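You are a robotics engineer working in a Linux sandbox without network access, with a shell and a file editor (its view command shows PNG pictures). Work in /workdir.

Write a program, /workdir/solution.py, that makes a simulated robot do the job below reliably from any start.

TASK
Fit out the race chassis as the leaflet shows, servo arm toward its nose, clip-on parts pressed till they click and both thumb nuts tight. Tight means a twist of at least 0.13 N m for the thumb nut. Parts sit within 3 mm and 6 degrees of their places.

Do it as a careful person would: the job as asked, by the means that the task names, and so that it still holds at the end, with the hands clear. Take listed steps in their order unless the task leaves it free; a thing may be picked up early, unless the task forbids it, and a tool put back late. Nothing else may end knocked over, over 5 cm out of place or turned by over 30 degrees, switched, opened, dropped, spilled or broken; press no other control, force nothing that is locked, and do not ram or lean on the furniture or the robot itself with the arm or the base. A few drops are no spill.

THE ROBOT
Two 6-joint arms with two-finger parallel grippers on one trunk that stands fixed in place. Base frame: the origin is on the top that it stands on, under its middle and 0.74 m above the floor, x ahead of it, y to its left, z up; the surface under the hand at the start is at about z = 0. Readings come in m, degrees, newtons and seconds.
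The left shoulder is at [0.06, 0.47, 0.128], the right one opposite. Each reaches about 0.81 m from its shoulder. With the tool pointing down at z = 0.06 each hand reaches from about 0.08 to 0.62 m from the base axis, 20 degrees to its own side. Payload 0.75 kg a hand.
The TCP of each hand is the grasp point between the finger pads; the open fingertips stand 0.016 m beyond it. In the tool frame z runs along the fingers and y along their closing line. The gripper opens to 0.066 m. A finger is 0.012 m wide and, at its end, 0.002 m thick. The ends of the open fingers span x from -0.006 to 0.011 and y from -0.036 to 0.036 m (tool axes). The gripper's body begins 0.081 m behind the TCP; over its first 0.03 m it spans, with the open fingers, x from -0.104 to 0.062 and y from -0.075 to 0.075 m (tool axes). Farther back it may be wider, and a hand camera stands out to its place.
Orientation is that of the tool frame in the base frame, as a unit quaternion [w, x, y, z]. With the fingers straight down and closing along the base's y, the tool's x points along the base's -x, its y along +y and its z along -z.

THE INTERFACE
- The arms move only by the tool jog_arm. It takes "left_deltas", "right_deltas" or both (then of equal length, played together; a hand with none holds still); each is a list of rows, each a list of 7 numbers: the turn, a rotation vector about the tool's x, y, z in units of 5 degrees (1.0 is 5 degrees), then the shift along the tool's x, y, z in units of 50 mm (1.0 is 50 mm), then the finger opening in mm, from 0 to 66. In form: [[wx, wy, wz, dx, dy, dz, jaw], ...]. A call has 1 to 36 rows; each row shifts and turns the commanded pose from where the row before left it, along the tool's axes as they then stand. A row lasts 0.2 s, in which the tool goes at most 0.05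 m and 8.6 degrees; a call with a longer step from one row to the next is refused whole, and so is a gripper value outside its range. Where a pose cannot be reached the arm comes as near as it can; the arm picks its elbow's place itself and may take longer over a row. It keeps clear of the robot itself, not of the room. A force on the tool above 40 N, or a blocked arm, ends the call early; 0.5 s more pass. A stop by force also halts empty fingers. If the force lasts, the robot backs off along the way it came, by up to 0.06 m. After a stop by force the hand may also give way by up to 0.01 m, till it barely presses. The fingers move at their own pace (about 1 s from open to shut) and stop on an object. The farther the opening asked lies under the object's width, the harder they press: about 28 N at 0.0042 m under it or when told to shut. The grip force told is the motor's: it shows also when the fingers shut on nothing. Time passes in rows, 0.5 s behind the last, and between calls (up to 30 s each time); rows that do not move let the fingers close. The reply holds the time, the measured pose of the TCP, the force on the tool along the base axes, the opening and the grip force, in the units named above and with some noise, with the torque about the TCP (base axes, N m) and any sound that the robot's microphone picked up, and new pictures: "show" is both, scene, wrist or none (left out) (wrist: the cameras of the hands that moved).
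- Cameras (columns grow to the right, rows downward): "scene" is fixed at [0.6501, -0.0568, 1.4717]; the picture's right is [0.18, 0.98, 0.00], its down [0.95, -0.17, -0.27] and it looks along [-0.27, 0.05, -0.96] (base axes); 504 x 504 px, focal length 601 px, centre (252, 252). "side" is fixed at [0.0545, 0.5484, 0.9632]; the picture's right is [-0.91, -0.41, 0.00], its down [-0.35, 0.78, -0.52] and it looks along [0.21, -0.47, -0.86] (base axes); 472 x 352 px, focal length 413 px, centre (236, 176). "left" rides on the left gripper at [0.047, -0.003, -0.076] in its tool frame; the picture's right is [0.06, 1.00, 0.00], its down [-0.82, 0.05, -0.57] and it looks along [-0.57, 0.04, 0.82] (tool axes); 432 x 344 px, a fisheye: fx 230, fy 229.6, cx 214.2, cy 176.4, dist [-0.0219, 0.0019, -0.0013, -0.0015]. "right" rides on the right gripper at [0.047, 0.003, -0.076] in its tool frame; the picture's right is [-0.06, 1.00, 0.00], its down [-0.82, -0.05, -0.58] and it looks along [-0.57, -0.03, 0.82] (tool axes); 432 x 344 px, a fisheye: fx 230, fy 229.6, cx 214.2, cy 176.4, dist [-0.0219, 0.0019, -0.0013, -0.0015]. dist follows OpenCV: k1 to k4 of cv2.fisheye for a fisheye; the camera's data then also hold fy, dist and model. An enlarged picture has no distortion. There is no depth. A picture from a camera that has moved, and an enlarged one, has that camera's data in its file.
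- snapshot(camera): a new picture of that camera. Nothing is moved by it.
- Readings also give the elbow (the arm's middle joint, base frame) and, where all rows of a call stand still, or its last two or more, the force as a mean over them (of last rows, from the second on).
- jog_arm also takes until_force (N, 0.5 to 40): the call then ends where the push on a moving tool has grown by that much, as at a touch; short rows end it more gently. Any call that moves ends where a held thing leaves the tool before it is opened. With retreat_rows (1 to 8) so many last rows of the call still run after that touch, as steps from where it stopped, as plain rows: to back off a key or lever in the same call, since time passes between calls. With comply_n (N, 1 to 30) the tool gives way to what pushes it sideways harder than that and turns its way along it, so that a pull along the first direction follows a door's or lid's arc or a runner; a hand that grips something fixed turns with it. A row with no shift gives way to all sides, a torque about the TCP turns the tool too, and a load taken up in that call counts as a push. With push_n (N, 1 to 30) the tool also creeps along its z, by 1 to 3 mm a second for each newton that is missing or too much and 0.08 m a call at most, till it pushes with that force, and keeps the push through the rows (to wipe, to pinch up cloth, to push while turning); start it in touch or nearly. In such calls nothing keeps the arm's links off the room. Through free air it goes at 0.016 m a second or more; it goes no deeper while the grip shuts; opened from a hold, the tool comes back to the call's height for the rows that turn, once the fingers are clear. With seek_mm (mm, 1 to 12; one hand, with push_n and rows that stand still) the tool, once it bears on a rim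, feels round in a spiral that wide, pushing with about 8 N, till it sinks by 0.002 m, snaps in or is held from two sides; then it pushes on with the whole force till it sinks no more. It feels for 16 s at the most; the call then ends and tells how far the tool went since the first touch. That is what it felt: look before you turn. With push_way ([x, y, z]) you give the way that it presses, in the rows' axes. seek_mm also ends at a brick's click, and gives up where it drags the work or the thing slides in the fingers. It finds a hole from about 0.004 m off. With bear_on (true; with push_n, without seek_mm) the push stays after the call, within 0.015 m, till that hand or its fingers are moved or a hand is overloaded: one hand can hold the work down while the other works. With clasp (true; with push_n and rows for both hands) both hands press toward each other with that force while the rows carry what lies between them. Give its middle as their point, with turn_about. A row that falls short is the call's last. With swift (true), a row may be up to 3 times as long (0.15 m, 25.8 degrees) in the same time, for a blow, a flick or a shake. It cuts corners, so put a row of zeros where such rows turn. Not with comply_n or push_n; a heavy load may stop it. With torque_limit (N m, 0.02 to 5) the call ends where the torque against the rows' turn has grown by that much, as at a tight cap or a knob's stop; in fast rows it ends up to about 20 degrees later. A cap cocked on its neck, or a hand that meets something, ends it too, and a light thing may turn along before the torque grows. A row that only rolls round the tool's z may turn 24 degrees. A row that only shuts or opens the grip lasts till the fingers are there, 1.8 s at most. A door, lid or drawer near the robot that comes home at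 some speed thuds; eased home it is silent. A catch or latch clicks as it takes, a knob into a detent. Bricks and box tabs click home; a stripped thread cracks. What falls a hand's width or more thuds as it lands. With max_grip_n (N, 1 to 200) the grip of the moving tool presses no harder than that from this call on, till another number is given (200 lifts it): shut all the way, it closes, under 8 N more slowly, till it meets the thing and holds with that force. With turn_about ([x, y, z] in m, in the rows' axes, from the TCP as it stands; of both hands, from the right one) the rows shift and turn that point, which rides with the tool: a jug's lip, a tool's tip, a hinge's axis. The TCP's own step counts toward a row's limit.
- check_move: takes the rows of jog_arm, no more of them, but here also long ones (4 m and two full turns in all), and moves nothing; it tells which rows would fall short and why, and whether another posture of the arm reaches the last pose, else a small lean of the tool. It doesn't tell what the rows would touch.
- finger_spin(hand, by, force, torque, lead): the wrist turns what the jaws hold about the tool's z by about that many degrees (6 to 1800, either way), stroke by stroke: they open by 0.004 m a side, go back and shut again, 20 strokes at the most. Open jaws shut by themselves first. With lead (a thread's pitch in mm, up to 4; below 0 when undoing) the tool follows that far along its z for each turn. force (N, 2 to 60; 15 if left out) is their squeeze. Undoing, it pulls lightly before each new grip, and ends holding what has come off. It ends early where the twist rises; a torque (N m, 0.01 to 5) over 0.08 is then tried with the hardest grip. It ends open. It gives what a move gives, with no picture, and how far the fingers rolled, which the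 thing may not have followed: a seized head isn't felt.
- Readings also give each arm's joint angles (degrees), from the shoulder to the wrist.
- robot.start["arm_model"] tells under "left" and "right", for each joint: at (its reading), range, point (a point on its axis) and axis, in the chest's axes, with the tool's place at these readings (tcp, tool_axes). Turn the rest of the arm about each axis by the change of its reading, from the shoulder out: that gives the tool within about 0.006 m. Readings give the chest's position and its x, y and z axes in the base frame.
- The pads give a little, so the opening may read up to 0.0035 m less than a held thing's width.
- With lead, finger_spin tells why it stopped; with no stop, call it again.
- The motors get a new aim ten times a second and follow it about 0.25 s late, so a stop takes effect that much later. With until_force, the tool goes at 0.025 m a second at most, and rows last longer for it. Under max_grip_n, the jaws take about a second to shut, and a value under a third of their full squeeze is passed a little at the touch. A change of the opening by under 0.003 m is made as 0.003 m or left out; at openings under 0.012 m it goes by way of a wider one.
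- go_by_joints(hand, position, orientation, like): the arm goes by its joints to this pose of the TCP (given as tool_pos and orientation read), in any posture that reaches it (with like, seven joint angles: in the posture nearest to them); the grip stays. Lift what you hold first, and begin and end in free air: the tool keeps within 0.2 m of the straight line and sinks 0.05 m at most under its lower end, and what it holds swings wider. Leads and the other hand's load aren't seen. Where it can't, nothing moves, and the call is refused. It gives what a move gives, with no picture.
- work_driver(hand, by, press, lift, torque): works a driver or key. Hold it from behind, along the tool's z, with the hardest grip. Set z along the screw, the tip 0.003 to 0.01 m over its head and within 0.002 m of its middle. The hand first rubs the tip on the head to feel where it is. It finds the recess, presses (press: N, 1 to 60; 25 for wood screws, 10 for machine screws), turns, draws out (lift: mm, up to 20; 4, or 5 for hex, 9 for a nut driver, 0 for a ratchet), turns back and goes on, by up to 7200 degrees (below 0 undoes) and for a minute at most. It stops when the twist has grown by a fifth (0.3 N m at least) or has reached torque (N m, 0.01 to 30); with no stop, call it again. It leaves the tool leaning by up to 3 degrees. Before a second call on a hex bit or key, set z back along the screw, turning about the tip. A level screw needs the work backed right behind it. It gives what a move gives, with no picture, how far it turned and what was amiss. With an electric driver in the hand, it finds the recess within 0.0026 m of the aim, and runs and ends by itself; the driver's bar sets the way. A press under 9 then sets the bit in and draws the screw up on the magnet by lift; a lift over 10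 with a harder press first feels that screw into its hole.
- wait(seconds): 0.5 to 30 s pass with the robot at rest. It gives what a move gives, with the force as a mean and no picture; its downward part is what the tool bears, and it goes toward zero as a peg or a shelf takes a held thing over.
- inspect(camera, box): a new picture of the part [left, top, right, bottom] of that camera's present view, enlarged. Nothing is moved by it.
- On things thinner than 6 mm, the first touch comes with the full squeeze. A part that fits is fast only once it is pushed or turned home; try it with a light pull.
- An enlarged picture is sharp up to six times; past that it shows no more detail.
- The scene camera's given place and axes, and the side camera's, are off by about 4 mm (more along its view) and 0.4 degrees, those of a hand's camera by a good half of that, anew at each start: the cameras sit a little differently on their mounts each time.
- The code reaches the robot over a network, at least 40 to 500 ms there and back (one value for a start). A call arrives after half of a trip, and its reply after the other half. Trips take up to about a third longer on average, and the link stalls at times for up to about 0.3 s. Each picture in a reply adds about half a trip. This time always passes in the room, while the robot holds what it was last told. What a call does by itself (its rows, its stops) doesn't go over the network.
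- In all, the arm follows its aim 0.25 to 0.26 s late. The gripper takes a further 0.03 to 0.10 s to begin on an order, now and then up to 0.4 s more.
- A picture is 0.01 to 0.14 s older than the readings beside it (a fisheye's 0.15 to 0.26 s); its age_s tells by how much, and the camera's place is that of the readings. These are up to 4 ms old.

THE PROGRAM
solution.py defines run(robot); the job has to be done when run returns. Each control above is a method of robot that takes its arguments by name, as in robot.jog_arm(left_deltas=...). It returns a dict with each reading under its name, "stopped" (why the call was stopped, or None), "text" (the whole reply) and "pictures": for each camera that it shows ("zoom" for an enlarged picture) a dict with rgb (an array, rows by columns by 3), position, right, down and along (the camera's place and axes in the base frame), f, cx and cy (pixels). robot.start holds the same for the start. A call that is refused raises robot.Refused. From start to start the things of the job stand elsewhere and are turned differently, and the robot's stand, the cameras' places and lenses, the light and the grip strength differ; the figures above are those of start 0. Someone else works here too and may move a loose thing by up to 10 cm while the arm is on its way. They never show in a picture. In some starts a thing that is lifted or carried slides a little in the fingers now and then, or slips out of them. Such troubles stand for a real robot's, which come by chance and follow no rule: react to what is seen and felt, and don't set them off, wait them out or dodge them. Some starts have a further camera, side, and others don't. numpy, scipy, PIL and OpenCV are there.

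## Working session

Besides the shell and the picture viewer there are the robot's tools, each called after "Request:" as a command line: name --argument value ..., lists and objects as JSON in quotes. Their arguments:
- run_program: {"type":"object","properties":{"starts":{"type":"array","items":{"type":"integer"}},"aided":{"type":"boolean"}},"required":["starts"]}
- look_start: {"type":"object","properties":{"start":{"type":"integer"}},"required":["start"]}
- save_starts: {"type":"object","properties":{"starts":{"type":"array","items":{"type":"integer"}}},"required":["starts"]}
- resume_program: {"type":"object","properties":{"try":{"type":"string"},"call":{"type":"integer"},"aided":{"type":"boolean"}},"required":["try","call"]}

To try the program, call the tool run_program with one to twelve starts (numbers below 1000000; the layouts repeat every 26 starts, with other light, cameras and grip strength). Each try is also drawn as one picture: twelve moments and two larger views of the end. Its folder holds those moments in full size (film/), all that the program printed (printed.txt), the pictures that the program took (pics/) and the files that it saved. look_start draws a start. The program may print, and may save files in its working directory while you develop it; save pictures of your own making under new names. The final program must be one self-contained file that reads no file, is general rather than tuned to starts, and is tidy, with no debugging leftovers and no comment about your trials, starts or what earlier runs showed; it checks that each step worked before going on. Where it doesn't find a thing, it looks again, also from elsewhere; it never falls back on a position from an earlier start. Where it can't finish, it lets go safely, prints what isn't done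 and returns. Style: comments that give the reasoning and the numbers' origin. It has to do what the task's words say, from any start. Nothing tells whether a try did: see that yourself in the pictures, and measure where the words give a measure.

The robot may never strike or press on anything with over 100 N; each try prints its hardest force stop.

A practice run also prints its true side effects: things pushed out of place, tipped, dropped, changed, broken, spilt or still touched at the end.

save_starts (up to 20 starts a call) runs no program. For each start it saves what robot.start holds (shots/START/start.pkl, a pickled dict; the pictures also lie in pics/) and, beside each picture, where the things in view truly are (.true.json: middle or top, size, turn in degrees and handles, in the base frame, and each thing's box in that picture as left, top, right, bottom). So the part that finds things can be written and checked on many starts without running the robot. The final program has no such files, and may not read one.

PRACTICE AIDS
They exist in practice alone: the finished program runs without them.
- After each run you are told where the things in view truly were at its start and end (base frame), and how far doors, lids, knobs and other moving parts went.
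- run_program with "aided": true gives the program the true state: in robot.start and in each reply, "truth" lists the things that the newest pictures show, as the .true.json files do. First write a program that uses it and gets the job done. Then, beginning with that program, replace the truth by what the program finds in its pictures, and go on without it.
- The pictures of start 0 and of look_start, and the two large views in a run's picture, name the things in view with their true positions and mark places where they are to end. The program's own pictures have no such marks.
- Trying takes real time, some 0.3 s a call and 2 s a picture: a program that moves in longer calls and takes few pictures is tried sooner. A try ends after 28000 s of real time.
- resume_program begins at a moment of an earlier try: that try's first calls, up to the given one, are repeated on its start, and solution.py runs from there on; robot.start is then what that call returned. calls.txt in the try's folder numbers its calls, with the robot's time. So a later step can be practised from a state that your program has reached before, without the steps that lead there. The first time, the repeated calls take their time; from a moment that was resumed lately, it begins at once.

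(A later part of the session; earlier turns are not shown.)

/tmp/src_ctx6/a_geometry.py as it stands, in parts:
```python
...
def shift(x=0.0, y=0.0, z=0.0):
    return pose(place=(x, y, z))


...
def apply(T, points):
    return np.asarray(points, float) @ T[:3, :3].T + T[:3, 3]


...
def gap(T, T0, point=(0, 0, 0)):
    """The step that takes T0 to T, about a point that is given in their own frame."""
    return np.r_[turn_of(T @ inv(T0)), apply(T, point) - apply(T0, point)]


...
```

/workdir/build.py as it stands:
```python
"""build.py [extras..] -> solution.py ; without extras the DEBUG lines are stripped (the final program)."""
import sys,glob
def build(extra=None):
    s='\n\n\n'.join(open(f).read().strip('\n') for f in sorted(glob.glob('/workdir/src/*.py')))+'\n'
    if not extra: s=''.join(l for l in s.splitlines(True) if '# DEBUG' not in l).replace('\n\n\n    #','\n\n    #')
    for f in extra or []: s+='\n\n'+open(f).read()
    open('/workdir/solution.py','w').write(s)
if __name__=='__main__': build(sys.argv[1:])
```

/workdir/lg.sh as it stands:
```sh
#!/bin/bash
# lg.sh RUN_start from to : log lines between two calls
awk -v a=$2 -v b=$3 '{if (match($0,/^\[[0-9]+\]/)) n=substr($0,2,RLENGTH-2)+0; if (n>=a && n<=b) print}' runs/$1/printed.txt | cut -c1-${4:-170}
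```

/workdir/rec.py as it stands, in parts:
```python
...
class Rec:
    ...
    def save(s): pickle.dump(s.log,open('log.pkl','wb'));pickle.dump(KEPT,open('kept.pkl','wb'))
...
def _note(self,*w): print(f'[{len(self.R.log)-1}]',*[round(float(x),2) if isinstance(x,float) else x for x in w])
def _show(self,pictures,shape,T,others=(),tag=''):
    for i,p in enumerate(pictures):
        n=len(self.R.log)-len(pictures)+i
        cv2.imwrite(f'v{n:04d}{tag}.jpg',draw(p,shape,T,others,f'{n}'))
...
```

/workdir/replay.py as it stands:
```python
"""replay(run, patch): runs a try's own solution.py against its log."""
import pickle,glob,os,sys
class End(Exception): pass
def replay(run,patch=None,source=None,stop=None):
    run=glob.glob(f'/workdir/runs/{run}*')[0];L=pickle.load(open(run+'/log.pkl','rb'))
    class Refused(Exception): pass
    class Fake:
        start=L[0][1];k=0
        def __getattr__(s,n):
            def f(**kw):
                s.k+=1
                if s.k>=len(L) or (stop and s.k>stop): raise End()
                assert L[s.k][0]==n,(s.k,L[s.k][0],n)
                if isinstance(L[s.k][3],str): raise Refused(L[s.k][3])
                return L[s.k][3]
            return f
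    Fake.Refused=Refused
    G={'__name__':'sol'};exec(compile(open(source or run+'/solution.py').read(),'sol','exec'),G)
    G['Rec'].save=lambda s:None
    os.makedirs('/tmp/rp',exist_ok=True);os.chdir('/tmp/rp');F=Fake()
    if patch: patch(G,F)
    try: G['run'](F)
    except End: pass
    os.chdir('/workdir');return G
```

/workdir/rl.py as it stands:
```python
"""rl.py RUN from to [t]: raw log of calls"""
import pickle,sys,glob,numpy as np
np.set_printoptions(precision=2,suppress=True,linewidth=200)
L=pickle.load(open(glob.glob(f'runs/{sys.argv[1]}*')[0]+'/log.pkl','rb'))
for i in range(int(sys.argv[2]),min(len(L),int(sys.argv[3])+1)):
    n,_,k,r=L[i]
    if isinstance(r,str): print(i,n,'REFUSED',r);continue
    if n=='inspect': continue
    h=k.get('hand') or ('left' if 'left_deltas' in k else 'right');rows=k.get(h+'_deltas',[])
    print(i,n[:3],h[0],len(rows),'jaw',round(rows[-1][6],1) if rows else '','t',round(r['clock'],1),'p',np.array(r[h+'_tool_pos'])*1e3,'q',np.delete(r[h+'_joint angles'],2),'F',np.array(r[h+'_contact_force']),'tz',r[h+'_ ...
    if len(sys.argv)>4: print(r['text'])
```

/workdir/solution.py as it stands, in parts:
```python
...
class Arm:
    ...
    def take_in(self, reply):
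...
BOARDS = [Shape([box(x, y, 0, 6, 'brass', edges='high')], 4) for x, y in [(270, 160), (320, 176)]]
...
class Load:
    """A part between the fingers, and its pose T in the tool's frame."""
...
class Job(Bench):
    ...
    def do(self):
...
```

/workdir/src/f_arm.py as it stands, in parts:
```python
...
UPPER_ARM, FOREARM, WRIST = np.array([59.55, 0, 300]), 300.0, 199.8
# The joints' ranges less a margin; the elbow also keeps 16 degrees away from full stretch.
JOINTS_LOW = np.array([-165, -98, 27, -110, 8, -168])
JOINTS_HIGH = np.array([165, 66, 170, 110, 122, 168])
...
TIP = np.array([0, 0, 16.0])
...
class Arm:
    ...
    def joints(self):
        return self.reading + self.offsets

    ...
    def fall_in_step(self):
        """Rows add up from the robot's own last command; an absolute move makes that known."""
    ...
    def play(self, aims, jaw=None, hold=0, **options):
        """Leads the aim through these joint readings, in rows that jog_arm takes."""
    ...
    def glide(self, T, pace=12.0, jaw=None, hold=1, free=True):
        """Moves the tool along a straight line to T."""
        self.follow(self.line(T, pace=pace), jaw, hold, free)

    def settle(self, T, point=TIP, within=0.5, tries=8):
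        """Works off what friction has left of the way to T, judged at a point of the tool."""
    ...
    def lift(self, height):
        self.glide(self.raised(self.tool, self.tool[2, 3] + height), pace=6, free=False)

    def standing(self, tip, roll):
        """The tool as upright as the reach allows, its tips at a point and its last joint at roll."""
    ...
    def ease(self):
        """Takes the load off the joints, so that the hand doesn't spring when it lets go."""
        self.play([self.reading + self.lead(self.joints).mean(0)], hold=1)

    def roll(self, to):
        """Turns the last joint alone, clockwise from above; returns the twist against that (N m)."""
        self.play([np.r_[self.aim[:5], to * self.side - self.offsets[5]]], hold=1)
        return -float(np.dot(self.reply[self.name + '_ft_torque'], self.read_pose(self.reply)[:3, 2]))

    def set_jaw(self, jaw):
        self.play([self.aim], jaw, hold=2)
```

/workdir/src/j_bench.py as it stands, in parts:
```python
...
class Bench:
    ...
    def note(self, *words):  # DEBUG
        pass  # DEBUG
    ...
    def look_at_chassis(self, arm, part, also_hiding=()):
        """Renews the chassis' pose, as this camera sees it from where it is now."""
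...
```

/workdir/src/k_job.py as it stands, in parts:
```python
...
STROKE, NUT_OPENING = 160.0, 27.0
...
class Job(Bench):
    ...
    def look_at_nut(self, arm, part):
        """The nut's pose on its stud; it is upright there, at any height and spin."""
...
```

```bash
cd /workdir && grep -n "stroke\|nut" runs/028_start36/printed.txt runs/028_start37/printed.txt | cut -c1-230 | tail -60
```

```text
runs/028_start37/printed.txt:283:[673] nut 0.59 [ 0.09 -0.04 -1.19  0.05 -0.99  5.02]
runs/028_start37/printed.txt:284:[692] stroke 0.03 [ 0.    0.01  0.03  0.01  0.02  0.03  0.02  0.04 -0.   -0.02  0.01 -0.01  0.04 -0.03  0.03] 17.8 
runs/028_start37/printed.txt:285:[697] nut 0.59 [ 0.09 -0.05 -6.44  0.2  -1.41  4.31]
runs/028_start37/printed.txt:286:[716] stroke 0.04 [ 0.    0.01  0.02  0.02  0.01  0.02 -0.03 -0.06  0.    0.01  0.02  0.02  0.05 -0.04  0.02] 17.5 
runs/028_start37/printed.txt:287:[721] nut 0.58 [ 0.08 -0.06 -3.63 -0.6   0.15  3.73]
runs/028_start37/printed.txt:288:[739] stroke 0.03 [ 0.    0.04 -0.01 -0.01  0.   -0.01  0.01 -0.01 -0.04 -0.02  0.04 -0.03 -0.05  0.03 -0.  ] 17.8 
runs/028_start37/printed.txt:289:[744] nut 0.6 [ 0.05 -0.02 -8.47 -0.58  0.01  3.15]
runs/028_start37/printed.txt:290:[763] stroke 0.04 [ 0.    0.03  0.01 -0.02  0.01 -0.01 -0.    0.04  0.05  0.01  0.02  0.    0.   -0.   -0.  ] 17.8 
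runs/028_start37/printed.txt:291:[768] nut 0.59 [  0.07  -0.04 -11.22  -0.56  -0.05   2.26]
runs/028_start37/printed.txt:292:[787] stroke 0.03 [ 0.   -0.02 -0.02 -0.03  0.04 -0.03  0.02 -0.03 -0.04 -0.01 -0.05  0.01 -0.   -0.01 -0.04] 17.5 
runs/028_start37/printed.txt:293:[792] nut 0.58 [ 0.03 -0.09  6.54 -0.25 -0.45  1.63]
runs/028_start37/printed.txt:294:[811] stroke 0.03 [ 0.    0.04  0.    0.03  0.01 -0.03 -0.01  0.   -0.02 -0.02 -0.01  0.01 -0.02 -0.02 -0.  ] 17.8 
runs/028_start37/printed.txt:295:[816] nut 0.57 [ 0.05 -0.06  2.33 -0.39 -0.61  0.82]
runs/028_start37/printed.txt:296:nut: stopped in row 3 (left hand): the held thing left the tool; the commanded pose is now the measured one; trying again
runs/028_start37/printed.txt:298:[868] nut 0.61 [ 0.02 -0.12  9.71  0.19 -0.27  0.88]
runs/028_start37/printed.txt:299:nut: stopped in row 2 (left hand): the held thing left the tool; the commanded pose is now the measured one; trying again
runs/028_start37/printed.txt:301:[909] nut 0.61 [ 0.02 -0.1   9.55  0.32 -0.59  1.28]
runs/028_start37/printed.txt:302:nut: stopped in row 5 (left hand): the held thing left the tool; the commanded pose is now the measured one; trying again
runs/028_start37/printed.txt:304:[1000] nut 0.6 [ 0.01 -0.04  4.97  0.27 -0.32  0.99]
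runs/028_start37/printed.txt:305:nut: stopped in row 5 (left hand): the held thing left the tool; the commanded pose is now the measured one; trying again
runs/028_start37/printed.txt:307:[1038] nut 0.6 [ 0.03 -0.03  4.5   0.3  -0.62  1.38]
runs/028_start37/printed.txt:308:nut: stopped in row 5 (left hand): the held thing left the tool; the commanded pose is now the measured one; trying again
runs/028_start37/printed.txt:310:[1071] nut 0.59 [ 0.02  0.01  3.89  0.24 -0.4   0.98]
runs/028_start37/printed.txt:311:nut: stopped in row 5 (left hand): the held thing left the tool; the commanded pose is now the measured one; trying again
runs/028_start37/printed.txt:313:[1152] nut 0.59 [ 0.04 -0.05  1.97  0.3  -0.79  0.95]
runs/028_start37/printed.txt:314:nut: stopped in row 5 (left hand): the held thing left the tool; the commanded pose is now the measured one; trying again
runs/028_start37/printed.txt:316:[1224] nut 0.59 [ 0.02 -0.05 -0.11  0.45 -0.38  1.14]
runs/028_start37/printed.txt:317:nut: stopped in row 1 (left hand): the held thing left the tool; the commanded pose is now the measured one; trying again
runs/028_start37/printed.txt:319:[1259] nut 0.58 [ 0.03 -0.04 -0.34  0.16 -0.33  1.09]
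runs/028_start37/printed.txt:320:nut: stopped in row 3 (left hand): the held thing left the tool; the commanded pose is now the measured one; trying again
runs/028_start37/printed.txt:322:[1361] nut 0.6 [ 0.06  0.03 -4.37 -0.04 -0.7   1.26]
runs/028_start37/printed.txt:323:nut: stopped in row 4 (left hand): the held thing left the tool; the commanded pose is now the measured one; trying again
runs/028_start37/printed.txt:325:[1392] nut 0.6 [ 0.04  0.04 -5.    0.03 -0.65  1.23]
runs/028_start37/printed.txt:326:nut: stopped in row 4 (left hand): the held thing left the tool; the commanded pose is now the measured one; trying again
runs/028_start37/printed.txt:328:[1432] nut 0.61 [ 0.09  0.   -5.04  0.22 -0.25  1.1 ]
runs/028_start37/printed.txt:329:[1445] stroke 0.02 [0.   0.18] 17.5 
runs/028_start37/printed.txt:330:[1448] plan nut left seat 1.84 lean 20.0 pad [0. 0. 9.] w 18.6 ground 1.91 tilts 20.57 19.74
runs/028_start37/printed.txt:346:[1491] nut 0.59 [0.01 0.01 5.34 0.05 0.19 4.11]
runs/028_start37/printed.txt:347:[1512] stroke 0.03 [ 0.    0.01 -0.02  0.04  0.04  0.03 -0.01  0.02  0.    0.04  0.02  0.01  0.   -0.01 -0.01] 17.8 
runs/028_start37/printed.txt:348:[1517] nut 0.6 [ 0.03 -0.01  2.57  0.41 -0.61  4.95]
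runs/028_start37/printed.txt:349:[1535] stroke 0.04 [ 0.    0.01  0.    0.02 -0.02  0.05  0.    0.02  0.02 -0.02 -0.01 -0.01  0.01  0.01  0.  ] 17.5 
runs/028_start37/printed.txt:350:[1540] nut 0.62 [ 0.06 -0.01 -0.85 -0.03 -0.09  4.05]
runs/028_start37/printed.txt:351:[1557] stroke 0.04 [ 0.   -0.01  0.02  0.02 -0.   -0.    0.02  0.01 -0.01 -0.02 -0.01 -0.01  0.05  0.02  0.01] 17.5 
runs/028_start37/printed.txt:352:[1562] nut 0.59 [-0.02 -0.01  7.79  0.19 -0.26  3.48]
runs/028_start37/printed.txt:353:[1581] stroke 0.04 [ 0.   -0.01  0.   -0.01  0.04  0.02 -0.    0.01 -0.02  0.01 -0.01  0.   -0.01 -0.   -0.02] 17.8 
runs/028_start37/printed.txt:354:[1586] nut 0.58 [-0.    0.07  2.63  0.3  -0.33  2.6 ]
runs/028_start37/printed.txt:355:[1605] stroke 0.04 [ 0.    0.03  0.03  0.01 -0.01 -0.   -0.02  0.06  0.04 -0.02  0.   -0.02 -0.02 -0.01  0.03] 17.5 
runs/028_start37/printed.txt:356:[1610] nut 0.58 [ 0.01  0.    6.03  0.24 -0.29  2.1 ]
runs/028_start37/printed.txt:357:[1629] stroke 0.04 [ 0.    0.    0.   -0.    0.03  0.    0.01  0.02 -0.01  0.01  0.02 -0.02 -0.01 -0.   -0.02] 17.8 
runs/028_start37/printed.txt:358:[1634] nut 0.6 [0.06 0.03 0.65 0.15 0.11 0.79]
runs/028_start37/printed.txt:359:[1670] stroke 0.04 [ 0.    0.    0.01  0.04  0.03  0.03 -0.02  0.01 -0.    0.02  0.04  0.03  0.07  0.04  0.01  0.  ] 15.7 
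runs/028_start37/printed.txt:360:[1675] nut 0.07 [-0.03 -0.01  3.87  1.19  0.15 -1.13]
runs/028_start37/printed.txt:361:nut: it isn't on its stud; trying again
runs/028_start37/printed.txt:363:nut: the arm fell behind; trying again
runs/028_start37/printed.txt:365:nut: stopped in row 9 (left hand): the force on the tool passed its limit at 40 N (the readings are from after the stop); the commanded pose is now the measured one; trying again
runs/028_start37/printed.txt:366:nut: the arm fell behind; trying again
runs/028_start37/printed.txt:368:nut: the arm fell behind; trying again
runs/028_start37/printed.txt:370:[1938] identify ['nut'] nut 0.01 [703.16 595.01   9.2 ] 90.45
runs/028_start37/printed.txt:372:[1942] identify ['nut'] nut 0.01 [672.07 619.36  11.74] 91.52
runs/028_start37/printed.txt:373:Not done: the nut can't be found; not fitted: nut, wing, clamp
```

```bash
cd /workdir && python rl.py 018_start18 452 460; python rl.py 018_start18 492 500; python rl.py 028_start37 812 835 | cut -c1-220
```

```text
452 jog l 3 jaw 0.0 t 933.6 p [263.6 -11.7  87.4] q [66.1 37.1 61.5  2.7 82.  69.2] F [ 0.4 -1.8 -3.8] tz 0.04 w 17.8 32.9  
453 jog l 7 jaw 0.0 t 935.8 p [263.8 -11.7  81.3] q [66.1 36.8 63.1  2.7 80.1 69.2] F [ 4.5 -7.1 18.6] tz -0.03 w 17.8 32.8  
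454 jog l 6 jaw 0.0 t 937.8 p [263.8 -11.7  81.3] q [66.1 36.7 63.4  2.6 79.8 69.2] F [ 4.6 -9.9 19.2] tz 0.0 w 17.8 32.6  
457 fin l 0 jaw  t 971.0 p [263.4 -12.   82.9] q [  66.    38.    60.7    2.8   82.7 -174.9] F [ 1.8 -1.3  1.9] tz 0.04 w 18.0 18.1  the arm has no room for the strokes
458 fin l 0 jaw  t 997.8 p [262.7 -11.2  85.8] q [  66.1   37.7   60.6    2.9   83.2 -156.2] F [-2.1  3.9  0.6] tz 0.03 w 17.8 17.8  the arm has no room for the strokes
459 jog l 2 jaw 0.0 t 999.0 p [262.6 -11.2  85.8] q [  66.1   37.7   60.7    2.9   83.1 -156.6] F [  6.4 -16.8  -0.7] tz 0.02 w 17.6 33.4  
460 jog l 3 jaw 24.6 t 1000.6 p [264.3 -12.2  89.3] q [  65.9   37.3   60.7    2.9   82.7 -156.7] F [  8.2 -16.3   1.4] tz 0.0 w 24.6 0.2  
492 jog l 3 jaw 0.0 t 1066.6 p [383.3 -11.3  88.8] q [55.7 49.3 38.8  1.2 87.9 13.5] F [-12.7  18.5  -3.6] tz 0.04 w 17.4 32.9  
493 jog l 7 jaw 0.0 t 1068.8 p [382.9 -11.   81.1] q [55.8 48.4 41.9  1.  85.2 13.5] F [ 1.8 -5.   8.1] tz -0.01 w 17.4 32.7  
494 jog l 5 jaw 0.0 t 1070.6 p [382.9 -11.   81.1] q [55.8 48.4 42.   1.  85.2 13.5] F [ 10.2 -13.7  14.2] tz -0.02 w 17.4 33.3  
497 fin l 0 jaw  t 1100.4 p [382.6 -10.7  80.1] q [  55.7   50.5   38.2    1.1   88.6 -172.3] F [-10.4  16.4  -0.2] tz 0.03 w 17.8 18.3  the arm has no room for the strokes
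498 fin l 0 jaw  t 1134.0 p [382.8 -11.2  80.8] q [  55.8   50.7   37.6    0.9   88.9 -153.1] F [-3.6  4.3 -0.3] tz 0.03 w 17.8 18.1  the arm has no room for the strokes
499 jog l 2 jaw 0.0 t 1135.2 p [382.7 -11.3  80.8] q [  55.8   50.7   37.8    0.9   88.7 -153.7] F [ 14.3 -21.2   1.1] tz 0.03 w 17.6 32.5  
500 jog l 3 jaw 24.6 t 1136.7 p [383.6 -12.8  85.7] q [  55.8   50.1   37.9    0.9   88.2 -153.7] F [ 5.8 -8.2 -1.8] tz 0.02 w 24.4 0.0  
812 jog l 2 jaw 0.0 t 1883.7 p [309.5  23.5  78. ] q [  61.3   31.9   72.4   -1.3   72.4 -160.7] F [-1.1  2.8 -5.4] tz 0.05 w 17.8 30.2  
813 jog l 3 jaw 27.0 t 1885.3 p [309.5  23.5  78.2] q [  61.3   31.9   72.3   -1.5   72.4 -160.7] F [-0.5  3.  -3.4] tz 0.0 w 26.9 0.0  
814 jog l 36 jaw 27.0 t 1893.6 p [308.8  23.1  79.4] q [61.3 31.9 72.1 -1.2 72.7 18.8] F [-0.7  2.2 -1.9] tz 0.0 w 26.9 0.0  
815 jog l 29 jaw 27.0 t 1900.3 p [309.2  23.   79.8] q [ 61.3  31.8  72.1  -1.3  72.6 158.9] F [-2.   4.6 -1. ] tz -0.01 w 26.9 0.0  
817 jog l 3 jaw 27.0 t 1902.4 p [308.2  23.   76.8] q [ 61.4  31.8  72.9  -1.1  71.7 158.8] F [ 4.5 -5.6 -2.7] tz 0.01 w 26.9 0.1  
818 jog l 3 jaw 27.0 t 1903.9 p [309.1  23.   79.3] q [ 61.3  31.7  72.4  -1.3  72.3 158.7] F [-6.1 12.5 -2.7] tz 0.03 w 26.9 0.1  
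819 jog l 3 jaw 27.0 t 1905.3 p [309.3  23.1  77.5] q [ 61.3  31.8  72.7  -1.3  71.9 158.6] F [ 2.9 -3.5  3. ] tz 0.02 w 26.9 0.0  
820 jog l 3 jaw 27.0 t 1906.8 p [308.9  23.5  77.1] q [ 61.4  31.8  72.8  -1.3  71.9 159.1] F [  5.3 -10.1   1.3] tz 0.06 w 26.9 0.1  
821 jog l 3 jaw 0.0 t 1908.4 p [309.2  23.8  76.6] q [ 61.3  31.7  73.   -1.3  71.6 158.8] F [  7.6 -12.4   3.3] tz 0.02 w 17.8 29.7  
822 jog l 5 jaw 0.0 t 1910.3 p [309.1  23.9  76.6] q [ 61.3  31.7  73.   -1.3  71.6 135.7] F [ 3.2 -1.7  0.5] tz 0.07 w 17.8 29.9  
823 jog l 5 jaw 0.0 t 1912.1 p [309.   23.9  76.6] q [ 61.3  31.7  73.   -1.3  71.6 111.8] F [ 1.6 -2.6  0.7] tz 0.09 w 17.8 29.7  
824 jog l 2 jaw 0.0 t 1913.4 p [309.   23.9  76.6] q [ 61.3  31.7  73.   -1.3  71.6 111.7] F [ 2.3 -2.  -0.9] tz 0.06 w 17.8 30.3  
825 jog l 2 jaw 0.0 t 1914.6 p [309.   23.9  76.6] q [ 61.3  31.7  73.   -1.3  71.6 111.6] F [ 2.2 -2.9  0.3] tz 0.04 w 17.8 29.8  
826 jog l 2 jaw 0.0 t 1915.8 p [309.   24.   76.6] q [ 61.3  31.7  73.   -1.3  71.7 111.6] F [ 2.1 -2.5 -0.9] tz 0.02 w 17.8 29.4  
827 jog l 2 jaw 0.0 t 1917.1 p [309.   24.   76.6] q [ 61.3  31.7  73.   -1.3  71.7 111.5] F [ 1.7 -2.5  0.1] tz 0.03 w 17.8 29.5  
828 jog l 5 jaw 0.0 t 1918.9 p [308.9  24.   76.6] q [61.3 31.7 73.  -1.2 71.7 87.7] F [ 4.1 -8.5 -0.1] tz 0.16 w 17.5 29.8  
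829 jog l 2 jaw 0.0 t 1920.2 p [308.9  24.   76.7] q [61.3 31.6 73.1 -1.2 71.7 87.5] F [ 4.4 -7.9 -1.1] tz 0.11 w 17.5 30.3  
830 jog l 2 jaw 0.0 t 1921.4 p [308.8  24.   76.7] q [61.3 31.6 73.1 -1.2 71.6 87.5] F [ 4.6 -8.2 -0.2] tz 0.08 w 17.5 30.0  
831 jog l 2 jaw 0.0 t 1922.7 p [308.8  24.   76.7] q [61.3 31.6 73.1 -1.2 71.6 87.4] F [ 4.6 -7.6 -0.4] tz 0.09 w 17.5 29.8  
832 jog l 2 jaw 0.0 t 1923.9 p [308.8  24.   76.7] q [61.3 31.6 73.1 -1.2 71.6 87.4] F [ 5.6 -6.4 -1. ] tz 0.09 w 17.5 30.2  
833 jog l 5 jaw 0.0 t 1925.7 p [307.2  23.9  76.5] q [61.3 31.5 73.3 -0.8 71.7 64.1] F [ 3.8 -7.5  3. ] tz 0.26 w 17.8 30.5  
834 jog l 2 jaw 0.0 t 1927.0 p [307.1  24.   76.5] q [61.4 31.5 73.3 -0.9 71.6 63.7] F [ 4.2 -8.5  1.7] tz 0.17 w 17.8 29.5  
835 jog l 2 jaw 0.0 t 1928.2 p [307.1  24.   76.5] q [61.4 31.5 73.3 -0.9 71.6 63.6] F [ 2.7 -8.3  1. ] tz 0.16 w 17.8 30.0  
```

```bash
cd /workdir && ls runs/027_start18 | grep -v "^v0" ; ls runs/027_start18/film | head -3; python rl.py 028_start37 836 866 | cut -c1-220
```

```text
calls.txt
film
film.png
kept.pkl
log.pkl
pics
printed.txt
solution.py
v1004.jpg
v1008.jpg
v1021.jpg
v1022.jpg
v1026.jpg
v1034.jpg
v1038.jpg
v1039.jpg
v1042.jpg
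v1043.jpg
v1050.jpg
v1050b.jpg
00_0s.png
01_61s.png
02_127s.png
836 jog l 2 jaw 0.0 t 1929.5 p [307.1  24.   76.5] q [61.4 31.5 73.4 -0.9 71.6 63.6] F [ 0.6 -0.8 -0.8] tz 0.09 w 17.8 30.4  
837 jog l 2 jaw 0.0 t 1930.7 p [307.1  24.   76.5] q [61.4 31.5 73.4 -0.9 71.6 63.6] F [ 0.3 -1.9  0.7] tz 0.1 w 17.8 29.8  
838 jog l 2 jaw 0.0 t 1931.9 p [306.3  24.2  76.5] q [61.5 31.5 73.4 -0.9 71.8 57. ] F [ 1.6 -4.5  0. ] tz 0.12 w 17.1 30.3  
839 jog l 2 jaw 0.0 t 1933.2 p [306.2  24.2  76.4] q [61.5 31.5 73.4 -1.  71.8 56.8] F [ 1.3 -3.7  0.3] tz 0.09 w 17.1 30.3  
840 jog l 2 jaw 0.0 t 1934.4 p [306.2  24.3  76.5] q [61.5 31.5 73.4 -1.  71.8 56.7] F [ 1.3 -4.  -0.9] tz 0.05 w 17.1 29.9  
841 jog l 2 jaw 0.0 t 1935.6 p [306.1  24.3  76.5] q [61.5 31.4 73.4 -1.  71.8 56.7] F [ 1.2 -3.5 -0.3] tz 0.06 w 17.1 30.3  
842 jog l 2 jaw 0.0 t 1936.9 p [306.1  24.3  76.5] q [61.5 31.4 73.4 -1.1 71.8 56.6] F [ 1.4 -4.2  0.8] tz 0.04 w 17.1 30.1  
843 jog l 5 jaw 0.0 t 1938.7 p [303.4  27.1  76.4] q [61.6 31.4 73.5 -0.9 72.7 33. ] F [-6.   7.5  0.3] tz 0.18 w 15.4 30.2  
844 jog l 2 jaw 0.0 t 1940.0 p [303.4  27.1  76.4] q [61.6 31.4 73.5 -0.9 72.7 32.7] F [-6.   7.2 -0.2] tz 0.15 w 15.4 29.8  
845 jog l 2 jaw 0.0 t 1941.2 p [303.4  27.1  76.4] q [61.6 31.4 73.5 -0.9 72.7 32.7] F [-4.6  6.6 -0.4] tz 0.13 w 15.4 30.3  
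846 jog l 2 jaw 0.0 t 1942.4 p [303.4  27.1  76.4] q [61.6 31.4 73.5 -0.9 72.7 32.7] F [-4.9  6.4  0.5] tz 0.13 w 15.4 29.5  
847 jog l 2 jaw 0.0 t 1943.7 p [303.4  27.   76.4] q [61.6 31.4 73.5 -0.9 72.7 32.6] F [-5.2  6.4  0.3] tz 0.16 w 15.4 29.6  
848 jog l 2 jaw 0.0 t 1944.9 p [303.3  27.9  76.4] q [61.5 31.4 73.5 -0.9 73.  25.1] F [-5.5  9.6  2.1] tz 0.01 w 14.3 29.9  
849 jog l 5 jaw 0.0 t 1946.7 p [305.3  31.2  76.6] q [61.3 31.4 73.5 -1.2 73.5  0.9] F [-3.1  5.8  8.1] tz -0.06 w 9.5 30.0  
850 jog l 5 jaw 0.0 t 1948.6 p [308.9  34.1  76.7] q [ 60.9  31.3  73.6  -1.5  73.6 -22.6] F [-1.3  7.   9.2] tz 0.09 w 3.2 29.8  
851 jog l 5 jaw 0.0 t 1950.3 p [312.1  34.5  77.1] q [ 60.7  31.2  73.7  -1.9  73.2 -36.7] F [-1.1  1.7  0.8] tz -0.03 w 0.0 23.5  stopped in row 3 (left hand): the held thing left the tool; 
852 jog l 2 jaw 0.0 t 1951.5 p [313.   33.7  79.5] q [ 60.6  31.2  73.3  -2.   73.4 -37.1] F [-4.   8.4 -6.1] tz 0.02 w 0.0 23.2  
853 jog l 3 jaw 8.0 t 1953.2 p [314.   32.3  81.9] q [ 60.6  31.1  72.8  -1.9  73.6 -37.1] F [-4.3  7.2 -5.5] tz -0.01 w 8.0 0.4  
854 jog l 7 jaw 8.0 t 1955.4 p [316.4  28.7 121. ] q [ 60.6  29.7  67.8  -2.   79.  -37.2] F [-0.4  1.  -6.6] tz 0.02 w 8.0 0.0  
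855 jog l 4 jaw 8.0 t 1957.0 p [317.   29.  179.4] q [ 60.6  27.9  59.7  -2.1  87.4 -37.2] F [-1.6  1.6 -6.3] tz 0.03 w 8.0 0.0  
856 go_ l 0 jaw  t 1958.1 p [317.3  28.7 181.2] q [ 60.6  27.8  59.5  -2.1  87.4 -37.6] F [-3.8  7.  -3.5] tz 0.0 w 8.0 0.1  
857 jog l 36 jaw 27.0 t 1966.2 p [311.6  22.5 167.9] q [ 61.2  29.9  58.4  -1.2  88.2 139.8] F [-7.7 14.4 -5.1] tz -0.05 w 26.9 0.1  
858 jog l 9 jaw 27.0 t 1968.8 p [311.7  22.4 167.4] q [ 61.2  30.   58.4  -1.2  88.2 158. ] F [0.4 1.8 2.2] tz 0.03 w 26.9 0.0  
859 jog l 8 jaw 27.0 t 1971.2 p [310.2  22.3 100.2] q [ 61.3  31.   69.6  -1.2  75.9 158.2] F [ 2.2 -4.2  3.3] tz 0.04 w 26.9 0.0  
861 jog l 3 jaw 27.0 t 1973.3 p [310.   22.7  99.2] q [ 61.3  31.   69.7  -1.2  75.8 148.9] F [ 0.7 -2.5  2.8] tz 0.03 w 26.9 0.2  
862 jog l 3 jaw 27.0 t 1974.8 p [309.6  23.1  98.8] q [ 61.3  31.   69.7  -1.1  75.9 138.9] F [-3.7  6.9 -0.7] tz 0.03 w 26.9 0.0  
863 jog l 3 jaw 27.0 t 1976.2 p [309.5  23.   98.7] q [ 61.3  31.1  69.7  -1.2  75.9 128.7] F [-1.   1.8  1. ] tz -0.01 w 26.9 0.1  
864 jog l 3 jaw 27.0 t 1977.6 p [310.   23.3  98.4] q [ 61.3  31.1  69.7  -1.4  75.9 118.9] F [ 1.4 -3.2  2.1] tz 0.03 w 26.9 0.1  
865 jog l 3 jaw 27.0 t 1979.1 p [309.6  23.1  98.1] q [ 61.3  31.1  69.8  -1.2  75.9 108.6] F [-1.9  2.9  0.1] tz -0.02 w 26.9 0.1  
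866 jog l 3 jaw 27.0 t 1980.5 p [309.8  23.1  97.8] q [61.3 31.1 69.8 -1.3 75.8 99. ] F [ 0.8 -0.5  3. ] tz 0.01 w 26.9 0.2  
```

```bash
cd /workdir && python rl.py 028_start37 1634 1676 | cut -c1-200
```

```text
1635 jog l 3 jaw 27.0 t 3250.0 p [434.8  14.   76.9] q [ 51.   55.2  30.   -1.2  91.7 158.3] F [-4.   4.2 -6.6] tz -0.02 w 26.9 0.0  
1636 jog l 3 jaw 27.0 t 3251.4 p [436.2  12.3  79.2] q [ 51.   55.4  29.   -1.2  91.8 158.8] F [ 4.7 -5.8  4.5] tz 0.03 w 26.9 0.0  
1637 jog l 3 jaw 27.0 t 3252.8 p [436.2  12.3  79.7] q [ 51.   55.3  29.   -1.2  91.8 158.5] F [-6.2  6.8 -1.1] tz 0.03 w 26.9 0.0  
1638 jog l 3 jaw 27.0 t 3254.3 p [435.4  13.4  74. ] q [ 51.   55.4  30.   -1.2  91.3 158.6] F [-11.2  13.8  -3. ] tz 0.0 w 26.9 0.1  
1639 jog l 3 jaw 0.0 t 3255.9 p [436.   13.1  77.2] q [ 51.   55.5  29.1  -1.3  91.9 158.5] F [-12.8  17.8  -0.2] tz -0.03 w 17.8 29.5  
1640 jog l 5 jaw 0.0 t 3257.8 p [436.   13.3  77.1] q [ 51.   55.   30.2  -1.3  91.2 134.6] F [-13.8  17.4   0.3] tz 0.04 w 17.8 30.4  
1641 jog l 5 jaw 0.0 t 3259.6 p [436.1  13.1  77.1] q [ 51.   55.4  29.4  -1.2  91.7 110.8] F [-13.2  16.5   0.2] tz 0.04 w 17.8 30.0  
1642 jog l 5 jaw 0.0 t 3261.4 p [436.1  13.2  77. ] q [51.  55.4 29.4 -1.2 91.7 86.8] F [-15.1  18.    0.2] tz 0.08 w 17.8 30.3  
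1643 jog l 5 jaw 0.0 t 3263.3 p [436.2  13.   76.9] q [50.9 55.9 28.5 -1.2 92.3 63. ] F [-15.4  18.6  -0.2] tz 0.05 w 17.8 29.7  
1644 jog l 5 jaw 0.0 t 3265.1 p [436.3  13.   76.8] q [50.9 55.8 28.7 -1.2 92.2 38.7] F [-16.   18.3  -0.2] tz 0.06 w 17.8 30.0  
1645 jog l 5 jaw 0.0 t 3266.9 p [436.3  12.8  76.8] q [50.9 56.1 28.2 -1.2 92.5 14.8] F [-15.3  18.5   0.2] tz 0.01 w 17.8 29.5  
1646 jog l 5 jaw 0.0 t 3268.8 p [436.2  12.8  76.7] q [51.  55.9 28.6 -1.2 92.2 -9.4] F [-15.   17.2   0.3] tz 0.04 w 17.8 29.9  
1647 jog l 5 jaw 0.0 t 3270.6 p [436.3  12.7  76.7] q [ 51.   55.9  28.6  -1.2  92.2 -33.4] F [ 1.  -1.2  4. ] tz 0.05 w 17.8 29.6  
1648 jog l 5 jaw 0.0 t 3272.5 p [436.2  12.7  76.6] q [ 51.   55.9  28.6  -1.2  92.2 -57.3] F [-9.7 11.6  0.1] tz 0.05 w 17.8 30.7  
1649 jog l 5 jaw 0.0 t 3274.3 p [436.   12.8  76.5] q [ 51.   55.4  29.5  -1.2  91.6 -81. ] F [-11.2  13.   -0.1] tz 0.07 w 17.8 29.7  
1650 jog l 5 jaw 0.0 t 3276.2 p [436.3  13.   76.1] q [  50.9   55.5   29.5   -1.2   91.6 -105.1] F [-9.7 11.9 -0.3] tz 0.15 w 17.5 30.2  
1651 jog l 2 jaw 0.0 t 3277.4 p [436.4  13.   76.1] q [  50.9   55.5   29.5   -1.2   91.6 -105.3] F [-10.   11.6   0.5] tz 0.08 w 17.5 29.7  
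1652 jog l 2 jaw 0.0 t 3278.7 p [436.4  13.   76.1] q [  50.9   55.5   29.4   -1.2   91.6 -105.4] F [-8.4 10.5  0.1] tz 0.07 w 17.5 29.5  
1653 jog l 2 jaw 0.0 t 3279.9 p [436.4  13.   76.1] q [  50.9   55.5   29.4   -1.2   91.7 -105.4] F [-7.6  8.5 -0.7] tz 0.06 w 17.5 30.0  
1654 jog l 2 jaw 0.0 t 3281.1 p [436.4  13.   76.1] q [  50.9   55.5   29.4   -1.2   91.7 -105.4] F [-6.5  8.4 -0.5] tz 0.09 w 17.5 30.0  
1655 jog l 5 jaw 0.0 t 3282.9 p [437.7  13.3  76.1] q [  50.9   55.5   29.4   -1.4   91.4 -128.4] F [-8.2 10.3 -0.4] tz 0.32 w 17.5 30.0  
1656 jog l 2 jaw 0.0 t 3284.2 p [437.7  13.2  76.1] q [  50.9   55.6   29.3   -1.3   91.4 -128.8] F [-8.9 10.7  0.2] tz 0.17 w 17.5 30.0  
1657 jog l 2 jaw 0.0 t 3285.4 p [437.7  13.2  76.1] q [  50.9   55.6   29.3   -1.3   91.5 -129. ] F [-7.1  9.8  0.4] tz 0.12 w 17.5 30.0  
1658 jog l 2 jaw 0.0 t 3286.7 p [437.7  13.2  76.1] q [  50.9   55.6   29.3   -1.3   91.5 -129.1] F [-6.2  8.   0.4] tz 0.07 w 17.5 29.7  
1659 jog l 2 jaw 0.0 t 3287.9 p [437.7  13.2  76.1] q [  50.9   55.6   29.2   -1.3   91.5 -129.1] F [-6.1  7.9 -0.3] tz 0.07 w 17.5 29.9  
1660 jog l 2 jaw 0.0 t 3289.1 p [438.8  12.9  76.1] q [  50.8   55.8   28.9   -1.4   91.4 -136. ] F [ 10.8 -12.4   7.2] tz 0.08 w 17.5 29.9  
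1661 jog l 5 jaw 0.0 t 3290.9 p [440.4  11.8  76.3] q [  50.8   55.6   29.3   -1.5   90.6 -160.1] F [ 7.2 -9.   0.7] tz 0.14 w 15.7 29.9  
1662 jog l 2 jaw 0.0 t 3292.2 p [440.4  11.7  76.3] q [  50.8   55.6   29.3   -1.5   90.6 -160.3] F [ 8.  -8.5  0.4] tz 0.05 w 15.7 30.0  
1663 jog l 2 jaw 0.0 t 3293.5 p [440.5  11.7  76.3] q [  50.8   55.6   29.3   -1.5   90.6 -160.3] F [ 7.7 -7.5  1.4] tz 0.08 w 15.7 30.8  
1664 jog l 2 jaw 0.0 t 3294.7 p [440.5  11.7  76.3] q [  50.8   55.6   29.3   -1.5   90.6 -160.4] F [ 6.9 -7.8  0.7] tz 0.04 w 15.7 30.2  
1665 jog l 2 jaw 0.0 t 3295.9 p [440.5  11.8  76.3] q [  50.8   55.6   29.3   -1.4   90.6 -160.4] F [ 6.5 -5.7  0.9] tz 0.05 w 15.7 30.2  
1666 jog l 2 jaw 0.0 t 3297.3 p [440.3  11.8  76.2] q [  50.8   55.7   29.    -1.4   90.9 -160.8] F [-8.4 11.5 -1.8] tz 0.13 w 15.7 30.0  
1667 jog l 2 jaw 0.0 t 3298.5 p [440.5  11.7  76.3] q [  50.8   56.    28.4   -1.4   91.2 -161. ] F [-7.9 11.2 -2.4] tz 0.07 w 15.7 29.6  
1668 jog l 2 jaw 0.0 t 3299.8 p [440.5  11.7  76.3] q [  50.8   56.    28.4   -1.4   91.3 -161.1] F [-5.9 10.1 -1.3] tz 0.06 w 15.7 29.8  
1669 jog l 2 jaw 0.0 t 3301.0 p [440.5  11.7  76.3] q [  50.8   56.1   28.3   -1.5   91.3 -161.1] F [-6.4  8.9 -1.8] tz 0.0 w 15.7 29.9  
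1670 jog l 2 jaw 0.0 t 3302.2 p [440.5  11.7  76.3] q [  50.8   55.7   29.1   -1.5   90.7 -161.2] F [ 17.7 -20.2   7.6] tz 0.02 w 15.7 29.8  
1671 jog l 2 jaw 0.0 t 3303.5 p [440.3  12.   76.4] q [  50.8   55.5   29.4   -1.5   90.6 -161.5] F [-14.4  17.5 -12.8] tz 0.07 w 15.7 30.1  
1672 jog l 3 jaw 27.0 t 3305.1 p [440.6  13.4  68.1] q [  50.7   55.8   30.3   -1.5   90.  -161.5] F [ 15.4 -19.1   2.4] tz -0.01 w 26.6 0.1  
1673 jog l 36 jaw 27.0 t 3313.2 p [443.2  23.2  80.8] q [50.1 54.8 30.  -2.  92.3 16.6] F [ 5.8 -2.3 13.9] tz -0.37 w 24.8 0.0  
1674 jog l 29 jaw 27.0 t 3319.8 p [421.6  -1.5  83.5] q [ 52.4  54.9  29.1   0.2  91.3 157.4] F [-23.1  16.7  -5.3] tz -0.11 w 24.8 0.1  
1676 jog l 2 jaw 27.0 t 3321.7 p [420.8  -2.4  83.4] q [ 52.5  55.1  28.9   0.4  91.4 157. ] F [ 5.6 -7.7  1.3] tz 0.02 w 26.6 0.1  
```

```bash
cd /workdir && cat > mkresume.py <<'E'
"""mkresume.py RUN CALL [test.py]: solution.py that takes up the Job state of RUN after CALL, and runs test(J) (default: the rest of the job)."""
import sys,pickle,base64,zlib,io,contextlib,numpy as np,os
from replay import replay
import build
run,call=sys.argv[1],int(sys.argv[2]);cache=f'/workdir/states/{run}_{call}.pkl';os.makedirs('/workdir/states',exist_ok=True)
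if not os.path.exists(cache):
    box={}
    def patch(G,F):
        init=G['Job'].__init__
        def new(s,r): init(s,r);box['J']=s;box['start']=r.start
        G['Job'].__init__=new;G['Job'].show=G['Job'].keep=lambda *a,**k:None
    import replay as rp
    rp.End.__bases__=(BaseException,) if False else rp.End.__bases__
    with contextlib.redirect_stdout(io.StringIO()): G=replay(run,patch,stop=call)
    J=box['J'];st={k:v for k,v in box['start'].items() if k!='pictures'}
    st['pictures']={n:{**p,'rgb':np.zeros_like(p['rgb'])} for n,p in box['start']['pictures'].items()}
    S=dict(start=st,chassis=J.chassis,active=J.active.name,boards=[(G['BOARDS'].index(b),T) for b,T in J.boards],
      arms=[{k:getattr(a,k) for k in 'offsets mount trim aim jaw in_step heard'.split()} for a in J.arms],
      parts=[dict(T=p.T,seat=p.seat,last_seen=p.last_seen,seen_by=[a.name for a in p.seen_by]) for p in J.parts],
      load=J.load and (J.load.arm.name,J.parts.index(J.load.part),J.load.T,J.load.width,J.load.expected))
    pickle.dump(S,open(cache,'wb'))
blob=base64.b64encode(zlib.compress(open(cache,'rb').read())).decode()
open('/tmp/res.py','w').write(f'STATE={blob!r}\n'+'''
def test(J):
    J.get_ready=lambda:None
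    J.do()
def run(robot):
    import base64,zlib
    S=pickle.loads(zlib.decompress(base64.b64decode(STATE)))
    R=Rec(robot);now=robot.start;R.start=S['start'];J=Job(R);J.R=R;t0=time.process_time()
    arms={a.name:a for a in J.arms}
    for a,s in zip(J.arms,S['arms']): a.__dict__.update(s)
    rep=now if 'left_joint angles' in now else R.wait(seconds=0.5)
    for a in J.arms: a.take_in(rep)
    J.chassis,J.active,J.boards=S['chassis'],arms[S['active']],[(BOARDS[k],T) for k,T in S['boards']]
    for p,s in zip(J.parts,S['parts']): p.__dict__.update(s);p.seen_by={arms[n] for n in s['seen_by']}
    if S['load']:
        n,k,T,w,e=S['load'];J.load=Load(arms[n],J.parts[k],T,w);J.load.expected=e
    try: test(J)
    finally: R.save()
    print('cpu',round(time.process_time()-t0),'calls',len(R.log))
''')
os.chdir('/workdir');build.build(['rec.py','/tmp/res.py']+sys.argv[3:])
E
sed -i 's/^class End(Exception)/class End(BaseException)/' replay.py; sed -i '/rp.End.__bases__/d;/import replay as rp/d' mkresume.py
./lg.sh 028_start37 640 676; python rl.py 028_start37 655 676 | cut -c1-170
```

```text
[642] chassis 0.74 237 [-0.04 -0.14 -0.1  -0.47 -0.08  0.61]
[650] nut 0.62 [ 0.01 -0.08  7.51 -0.44 -0.69  5.72]
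[668] stroke 0.02 [ 0.   -0.04 -0.04 -0.01  0.04  0.03  0.02 -0.02  0.   -0.02 -0.01  0.01 -0.02  0.02  0.05] 17.5 
[673] nut 0.59 [ 0.09 -0.04 -1.19  0.05 -0.99  5.02]
655 jog l 5 jaw 0.0 t 1554.4 p [309.4  22.7  83.7] q [ 61.3  31.5  72.   -1.3  72.9 134.9] F [-5.3 11.5 -0.5] tz -0.01 w 17.5 31.0  
656 jog l 5 jaw 0.0 t 1556.3 p [309.1  22.8  83.7] q [ 61.4  31.5  71.9  -1.3  73.  110.7] F [-1.2  4.4  1.5] tz -0.01 w 17.5 30.1  
657 jog l 5 jaw 0.0 t 1558.1 p [309.   23.   83.5] q [61.3 31.5 72.  -1.2 73.1 86.6] F [-4.3  8.5  0.1] tz 0.01 w 17.5 29.9  
658 jog l 5 jaw 0.0 t 1560.0 p [309.   23.7  83.2] q [61.3 31.5 72.  -1.2 73.1 62.7] F [-5.7 11.3  0. ] tz 0.05 w 17.5 29.6  
659 jog l 5 jaw 0.0 t 1561.8 p [309.1  23.8  82.4] q [61.3 31.7 71.9 -1.3 73.2 39. ] F [-3.8  7.1  3.2] tz 0.06 w 17.5 29.8  
660 jog l 5 jaw 0.0 t 1563.6 p [309.3  24.   82.4] q [61.3 31.7 71.9 -1.4 73.3 14.8] F [-0.5  1.8  4.3] tz 0.07 w 17.5 29.9  
661 jog l 5 jaw 0.0 t 1565.5 p [309.5  24.1  82.3] q [61.3 31.7 71.9 -1.5 73.2 -9.4] F [ 3.  -3.8  9.2] tz 0.02 w 17.5 29.9  
662 jog l 5 jaw 0.0 t 1567.3 p [309.8  24.3  82.1] q [ 61.3  31.7  72.   -1.5  73.2 -32.9] F [-2.8  6.6  0.8] tz 0.03 w 17.5 30.0  
663 jog l 5 jaw 0.0 t 1569.3 p [310.1  24.2  82.1] q [ 61.2  31.7  71.9  -1.4  73.1 -57.2] F [-6.1 12.2 -0.3] tz 0.01 w 17.5 29.9  
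664 jog l 5 jaw 0.0 t 1571.1 p [310.3  24.   82.1] q [ 61.3  31.7  71.9  -1.5  73.1 -81.2] F [-4.4  8.5 -0.3] tz 0.01 w 17.5 29.9  
665 jog l 5 jaw 0.0 t 1573.0 p [310.5  23.5  81.9] q [  61.2   31.7   71.9   -1.5   73.  -105.5] F [-4.7 10.   0.6] tz 0.03 w 17.5 29.7  
666 jog l 5 jaw 0.0 t 1574.8 p [310.5  23.3  81.9] q [  61.3   31.7   71.9   -1.5   73.  -129.4] F [-3.2  9.4  0.1] tz 0.01 w 17.5 29.4  
667 jog l 5 jaw 0.0 t 1576.7 p [310.5  23.   82. ] q [  61.3   31.8   71.8   -1.4   72.9 -153.1] F [-3.3  9.3  0.5] tz 0.04 w 17.5 30.2  
668 jog l 2 jaw 0.0 t 1578.0 p [310.4  22.9  81.9] q [  61.3   31.8   71.8   -1.4   72.9 -161.2] F [-3.9  9.4 -0.5] tz 0.07 w 17.5 30.1  
669 jog l 2 jaw 0.0 t 1579.2 p [310.4  22.9  82. ] q [  61.3   31.8   71.8   -1.5   73.  -161.2] F [-1.6  4.5 -3.6] tz -0.03 w 17.5 30.0  
670 jog l 3 jaw 27.0 t 1580.8 p [310.2  22.7  82.1] q [  61.3   31.8   71.8   -1.4   72.9 -161.2] F [ 4.1 -6.7  0.6] tz -0.02 w 27.3 0.1  
671 jog l 36 jaw 27.0 t 1588.9 p [310.   22.5  83.3] q [61.3 31.7 71.7 -1.4 73.1 18.2] F [ 2.7 -3.6 -0.6] tz -0.03 w 27.3 0.0  
672 jog l 29 jaw 27.0 t 1595.6 p [310.6  22.1  83.6] q [ 61.3  31.7  71.7  -1.5  72.9 158.4] F [ 2.4 -4.   0.4] tz 0.01 w 27.3 0.1  
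674 jog l 3 jaw 27.0 t 1597.6 p [308.9  23.   79.5] q [ 61.3  31.6  72.5  -1.2  72.3 159. ] F [  7.2 -12.4   1.1] tz 0.0 w 27.3 0.0  
675 jog l 3 jaw 27.0 t 1599.1 p [309.5  22.6  81.8] q [ 61.3  31.6  72.1  -1.2  72.5 158.9] F [-3.6  5.3 -4.3] tz 0.01 w 27.3 0.0  
676 jog l 3 jaw 27.0 t 1600.5 p [308.8  23.2  81.4] q [ 61.3  31.6  72.2  -1.1  72.7 158.7] F [ 1.  -1.3  3. ] tz 0.05 w 27.3 0.0  
```

```bash
cd /workdir && cp -r src /tmp/src_ctx7 && python - <<'E'
import re
p='src/f_arm.py';s=open(p).read()
s=s.replace("""# The joints' ranges less a margin; the elbow also keeps 16 degrees away from full stretch.
JOINTS_LOW = np.array([-165, -98, 27, -110, 8, -168])""","""# The joints' ranges less a margin. The elbow keeps 25 degrees away from full stretch, because
# nearer to it the robot follows its rows badly.
JOINTS_LOW = np.array([-165, -98, 36, -110, 8, -168])""")
old=s[s.index("    def roll(self, to):"):s.index("    def set_jaw")]
s=s.replace(old,'''    def roll(self, to, **options):
        """Turns the last joint alone, in one call; upward is clockwise from above."""
        twists = np.linspace(self.aim[5], to * self.side - self.offsets[5], 37)[1:]
        self.play([np.r_[self.aim[:5], twist] for twist in twists], **options)

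''')
open(p,'w').write(s)
E
cat > t_nut.py <<'E'
def test(J):
    part=J.parts[10];arm=J.active;S=145
    print(arm.name,arm.tool[:3,3],arm.joints)
    arm.glide(arm.standing(apply(J.chassis,part.seats[0][:3,3])+30*Z,-S),pace=16,jaw=NUT_OPENING)
    J.look_at_chassis(arm,part)
    stops=0
    for k in range(13):
        tool=arm.standing(apply(J.look_at_nut(arm,part),(0,0,4.5)),-S)
        if arm.tool[2,3]>tool[2,3]+8:
            arm.settle(shift(z=11)@tool,within=1);arm.glide(tool,pace=4,free=False)
        arm.settle(tool,tries=4);arm.ease();arm.set_jaw(0)
        t0=arm.tool;J.note('gripped',gap(arm.tool,tool,TIP),arm.width)
        try: arm.roll(S,torque_limit=0.15)
        except Stopped as e: J.note('STOP',str(e));print(arm.reply['text']);stops+=1
        J.note('rolled',arm.joints[5]*arm.side+S,gap(arm.tool,t0,TIP)[3:],arm.width,arm.reply[arm.name+'_ft_torque'][2])
        arm.ease();arm.set_jaw(NUT_OPENING);J.note('opened',gap(arm.tool,t0,TIP)[3:])
        if not arm.in_step: arm.lift(15);arm.fall_in_step()
        arm.roll(-S);J.note('back',gap(arm.tool,t0,TIP))
        if stops>=4: break
    arm.lift(40)
E
python rl.py 028_start37 636 642 | cut -c1-150; time python mkresume.py 028_start37 641 t_nut.py
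```

```text
636 jog l 3 jaw 24.6 t 1517.7 p [308.7  23.5  81.1] q [ 61.5  31.4  72.5  -1.7  72.5 -15.3] F [ 3.4 -7.3  0.9] tz 0.0 w 24.5 0.0  
637 jog l 7 jaw 24.6 t 1519.9 p [307.8  22.6 113.1] q [ 61.6  30.   68.7  -1.5  77.5 -15.4] F [-1.5  1.7 -6.8] tz 0.02 w 24.5 0.1  
638 jog l 4 jaw 24.6 t 1521.6 p [307.3  22.8 170.3] q [ 61.6  28.7  60.   -1.5  87.1 -15.4] F [-1.1  1.2 -6.5] tz 0.04 w 24.5 0.0  
639 jog l 36 jaw 27.0 t 1529.6 p [309.5  24.2 170.9] q [ 61.2  29.2  59.1  -1.1  88.  159.4] F [ 2.  -2.5  2.4] tz -0.03 w 27.3 0.1  
640 jog l 3 jaw 27.0 t 1531.1 p [309.7  24.6 170.8] q [ 61.2  29.2  59.1  -1.2  88.1 158.7] F [-3.7  6.9 -2.8] tz 0.03 w 27.3 0.0  
641 jog l 8 jaw 27.0 t 1533.5 p [308.8  24.2 101.3] q [ 61.3  30.4  70.4  -1.2  75.6 158.8] F [ 2.3 -4.2  3.6] tz 0.05 w 27.3 0.2  
real	4m3.235s
user	4m39.292s
sys	0m1.557s
```

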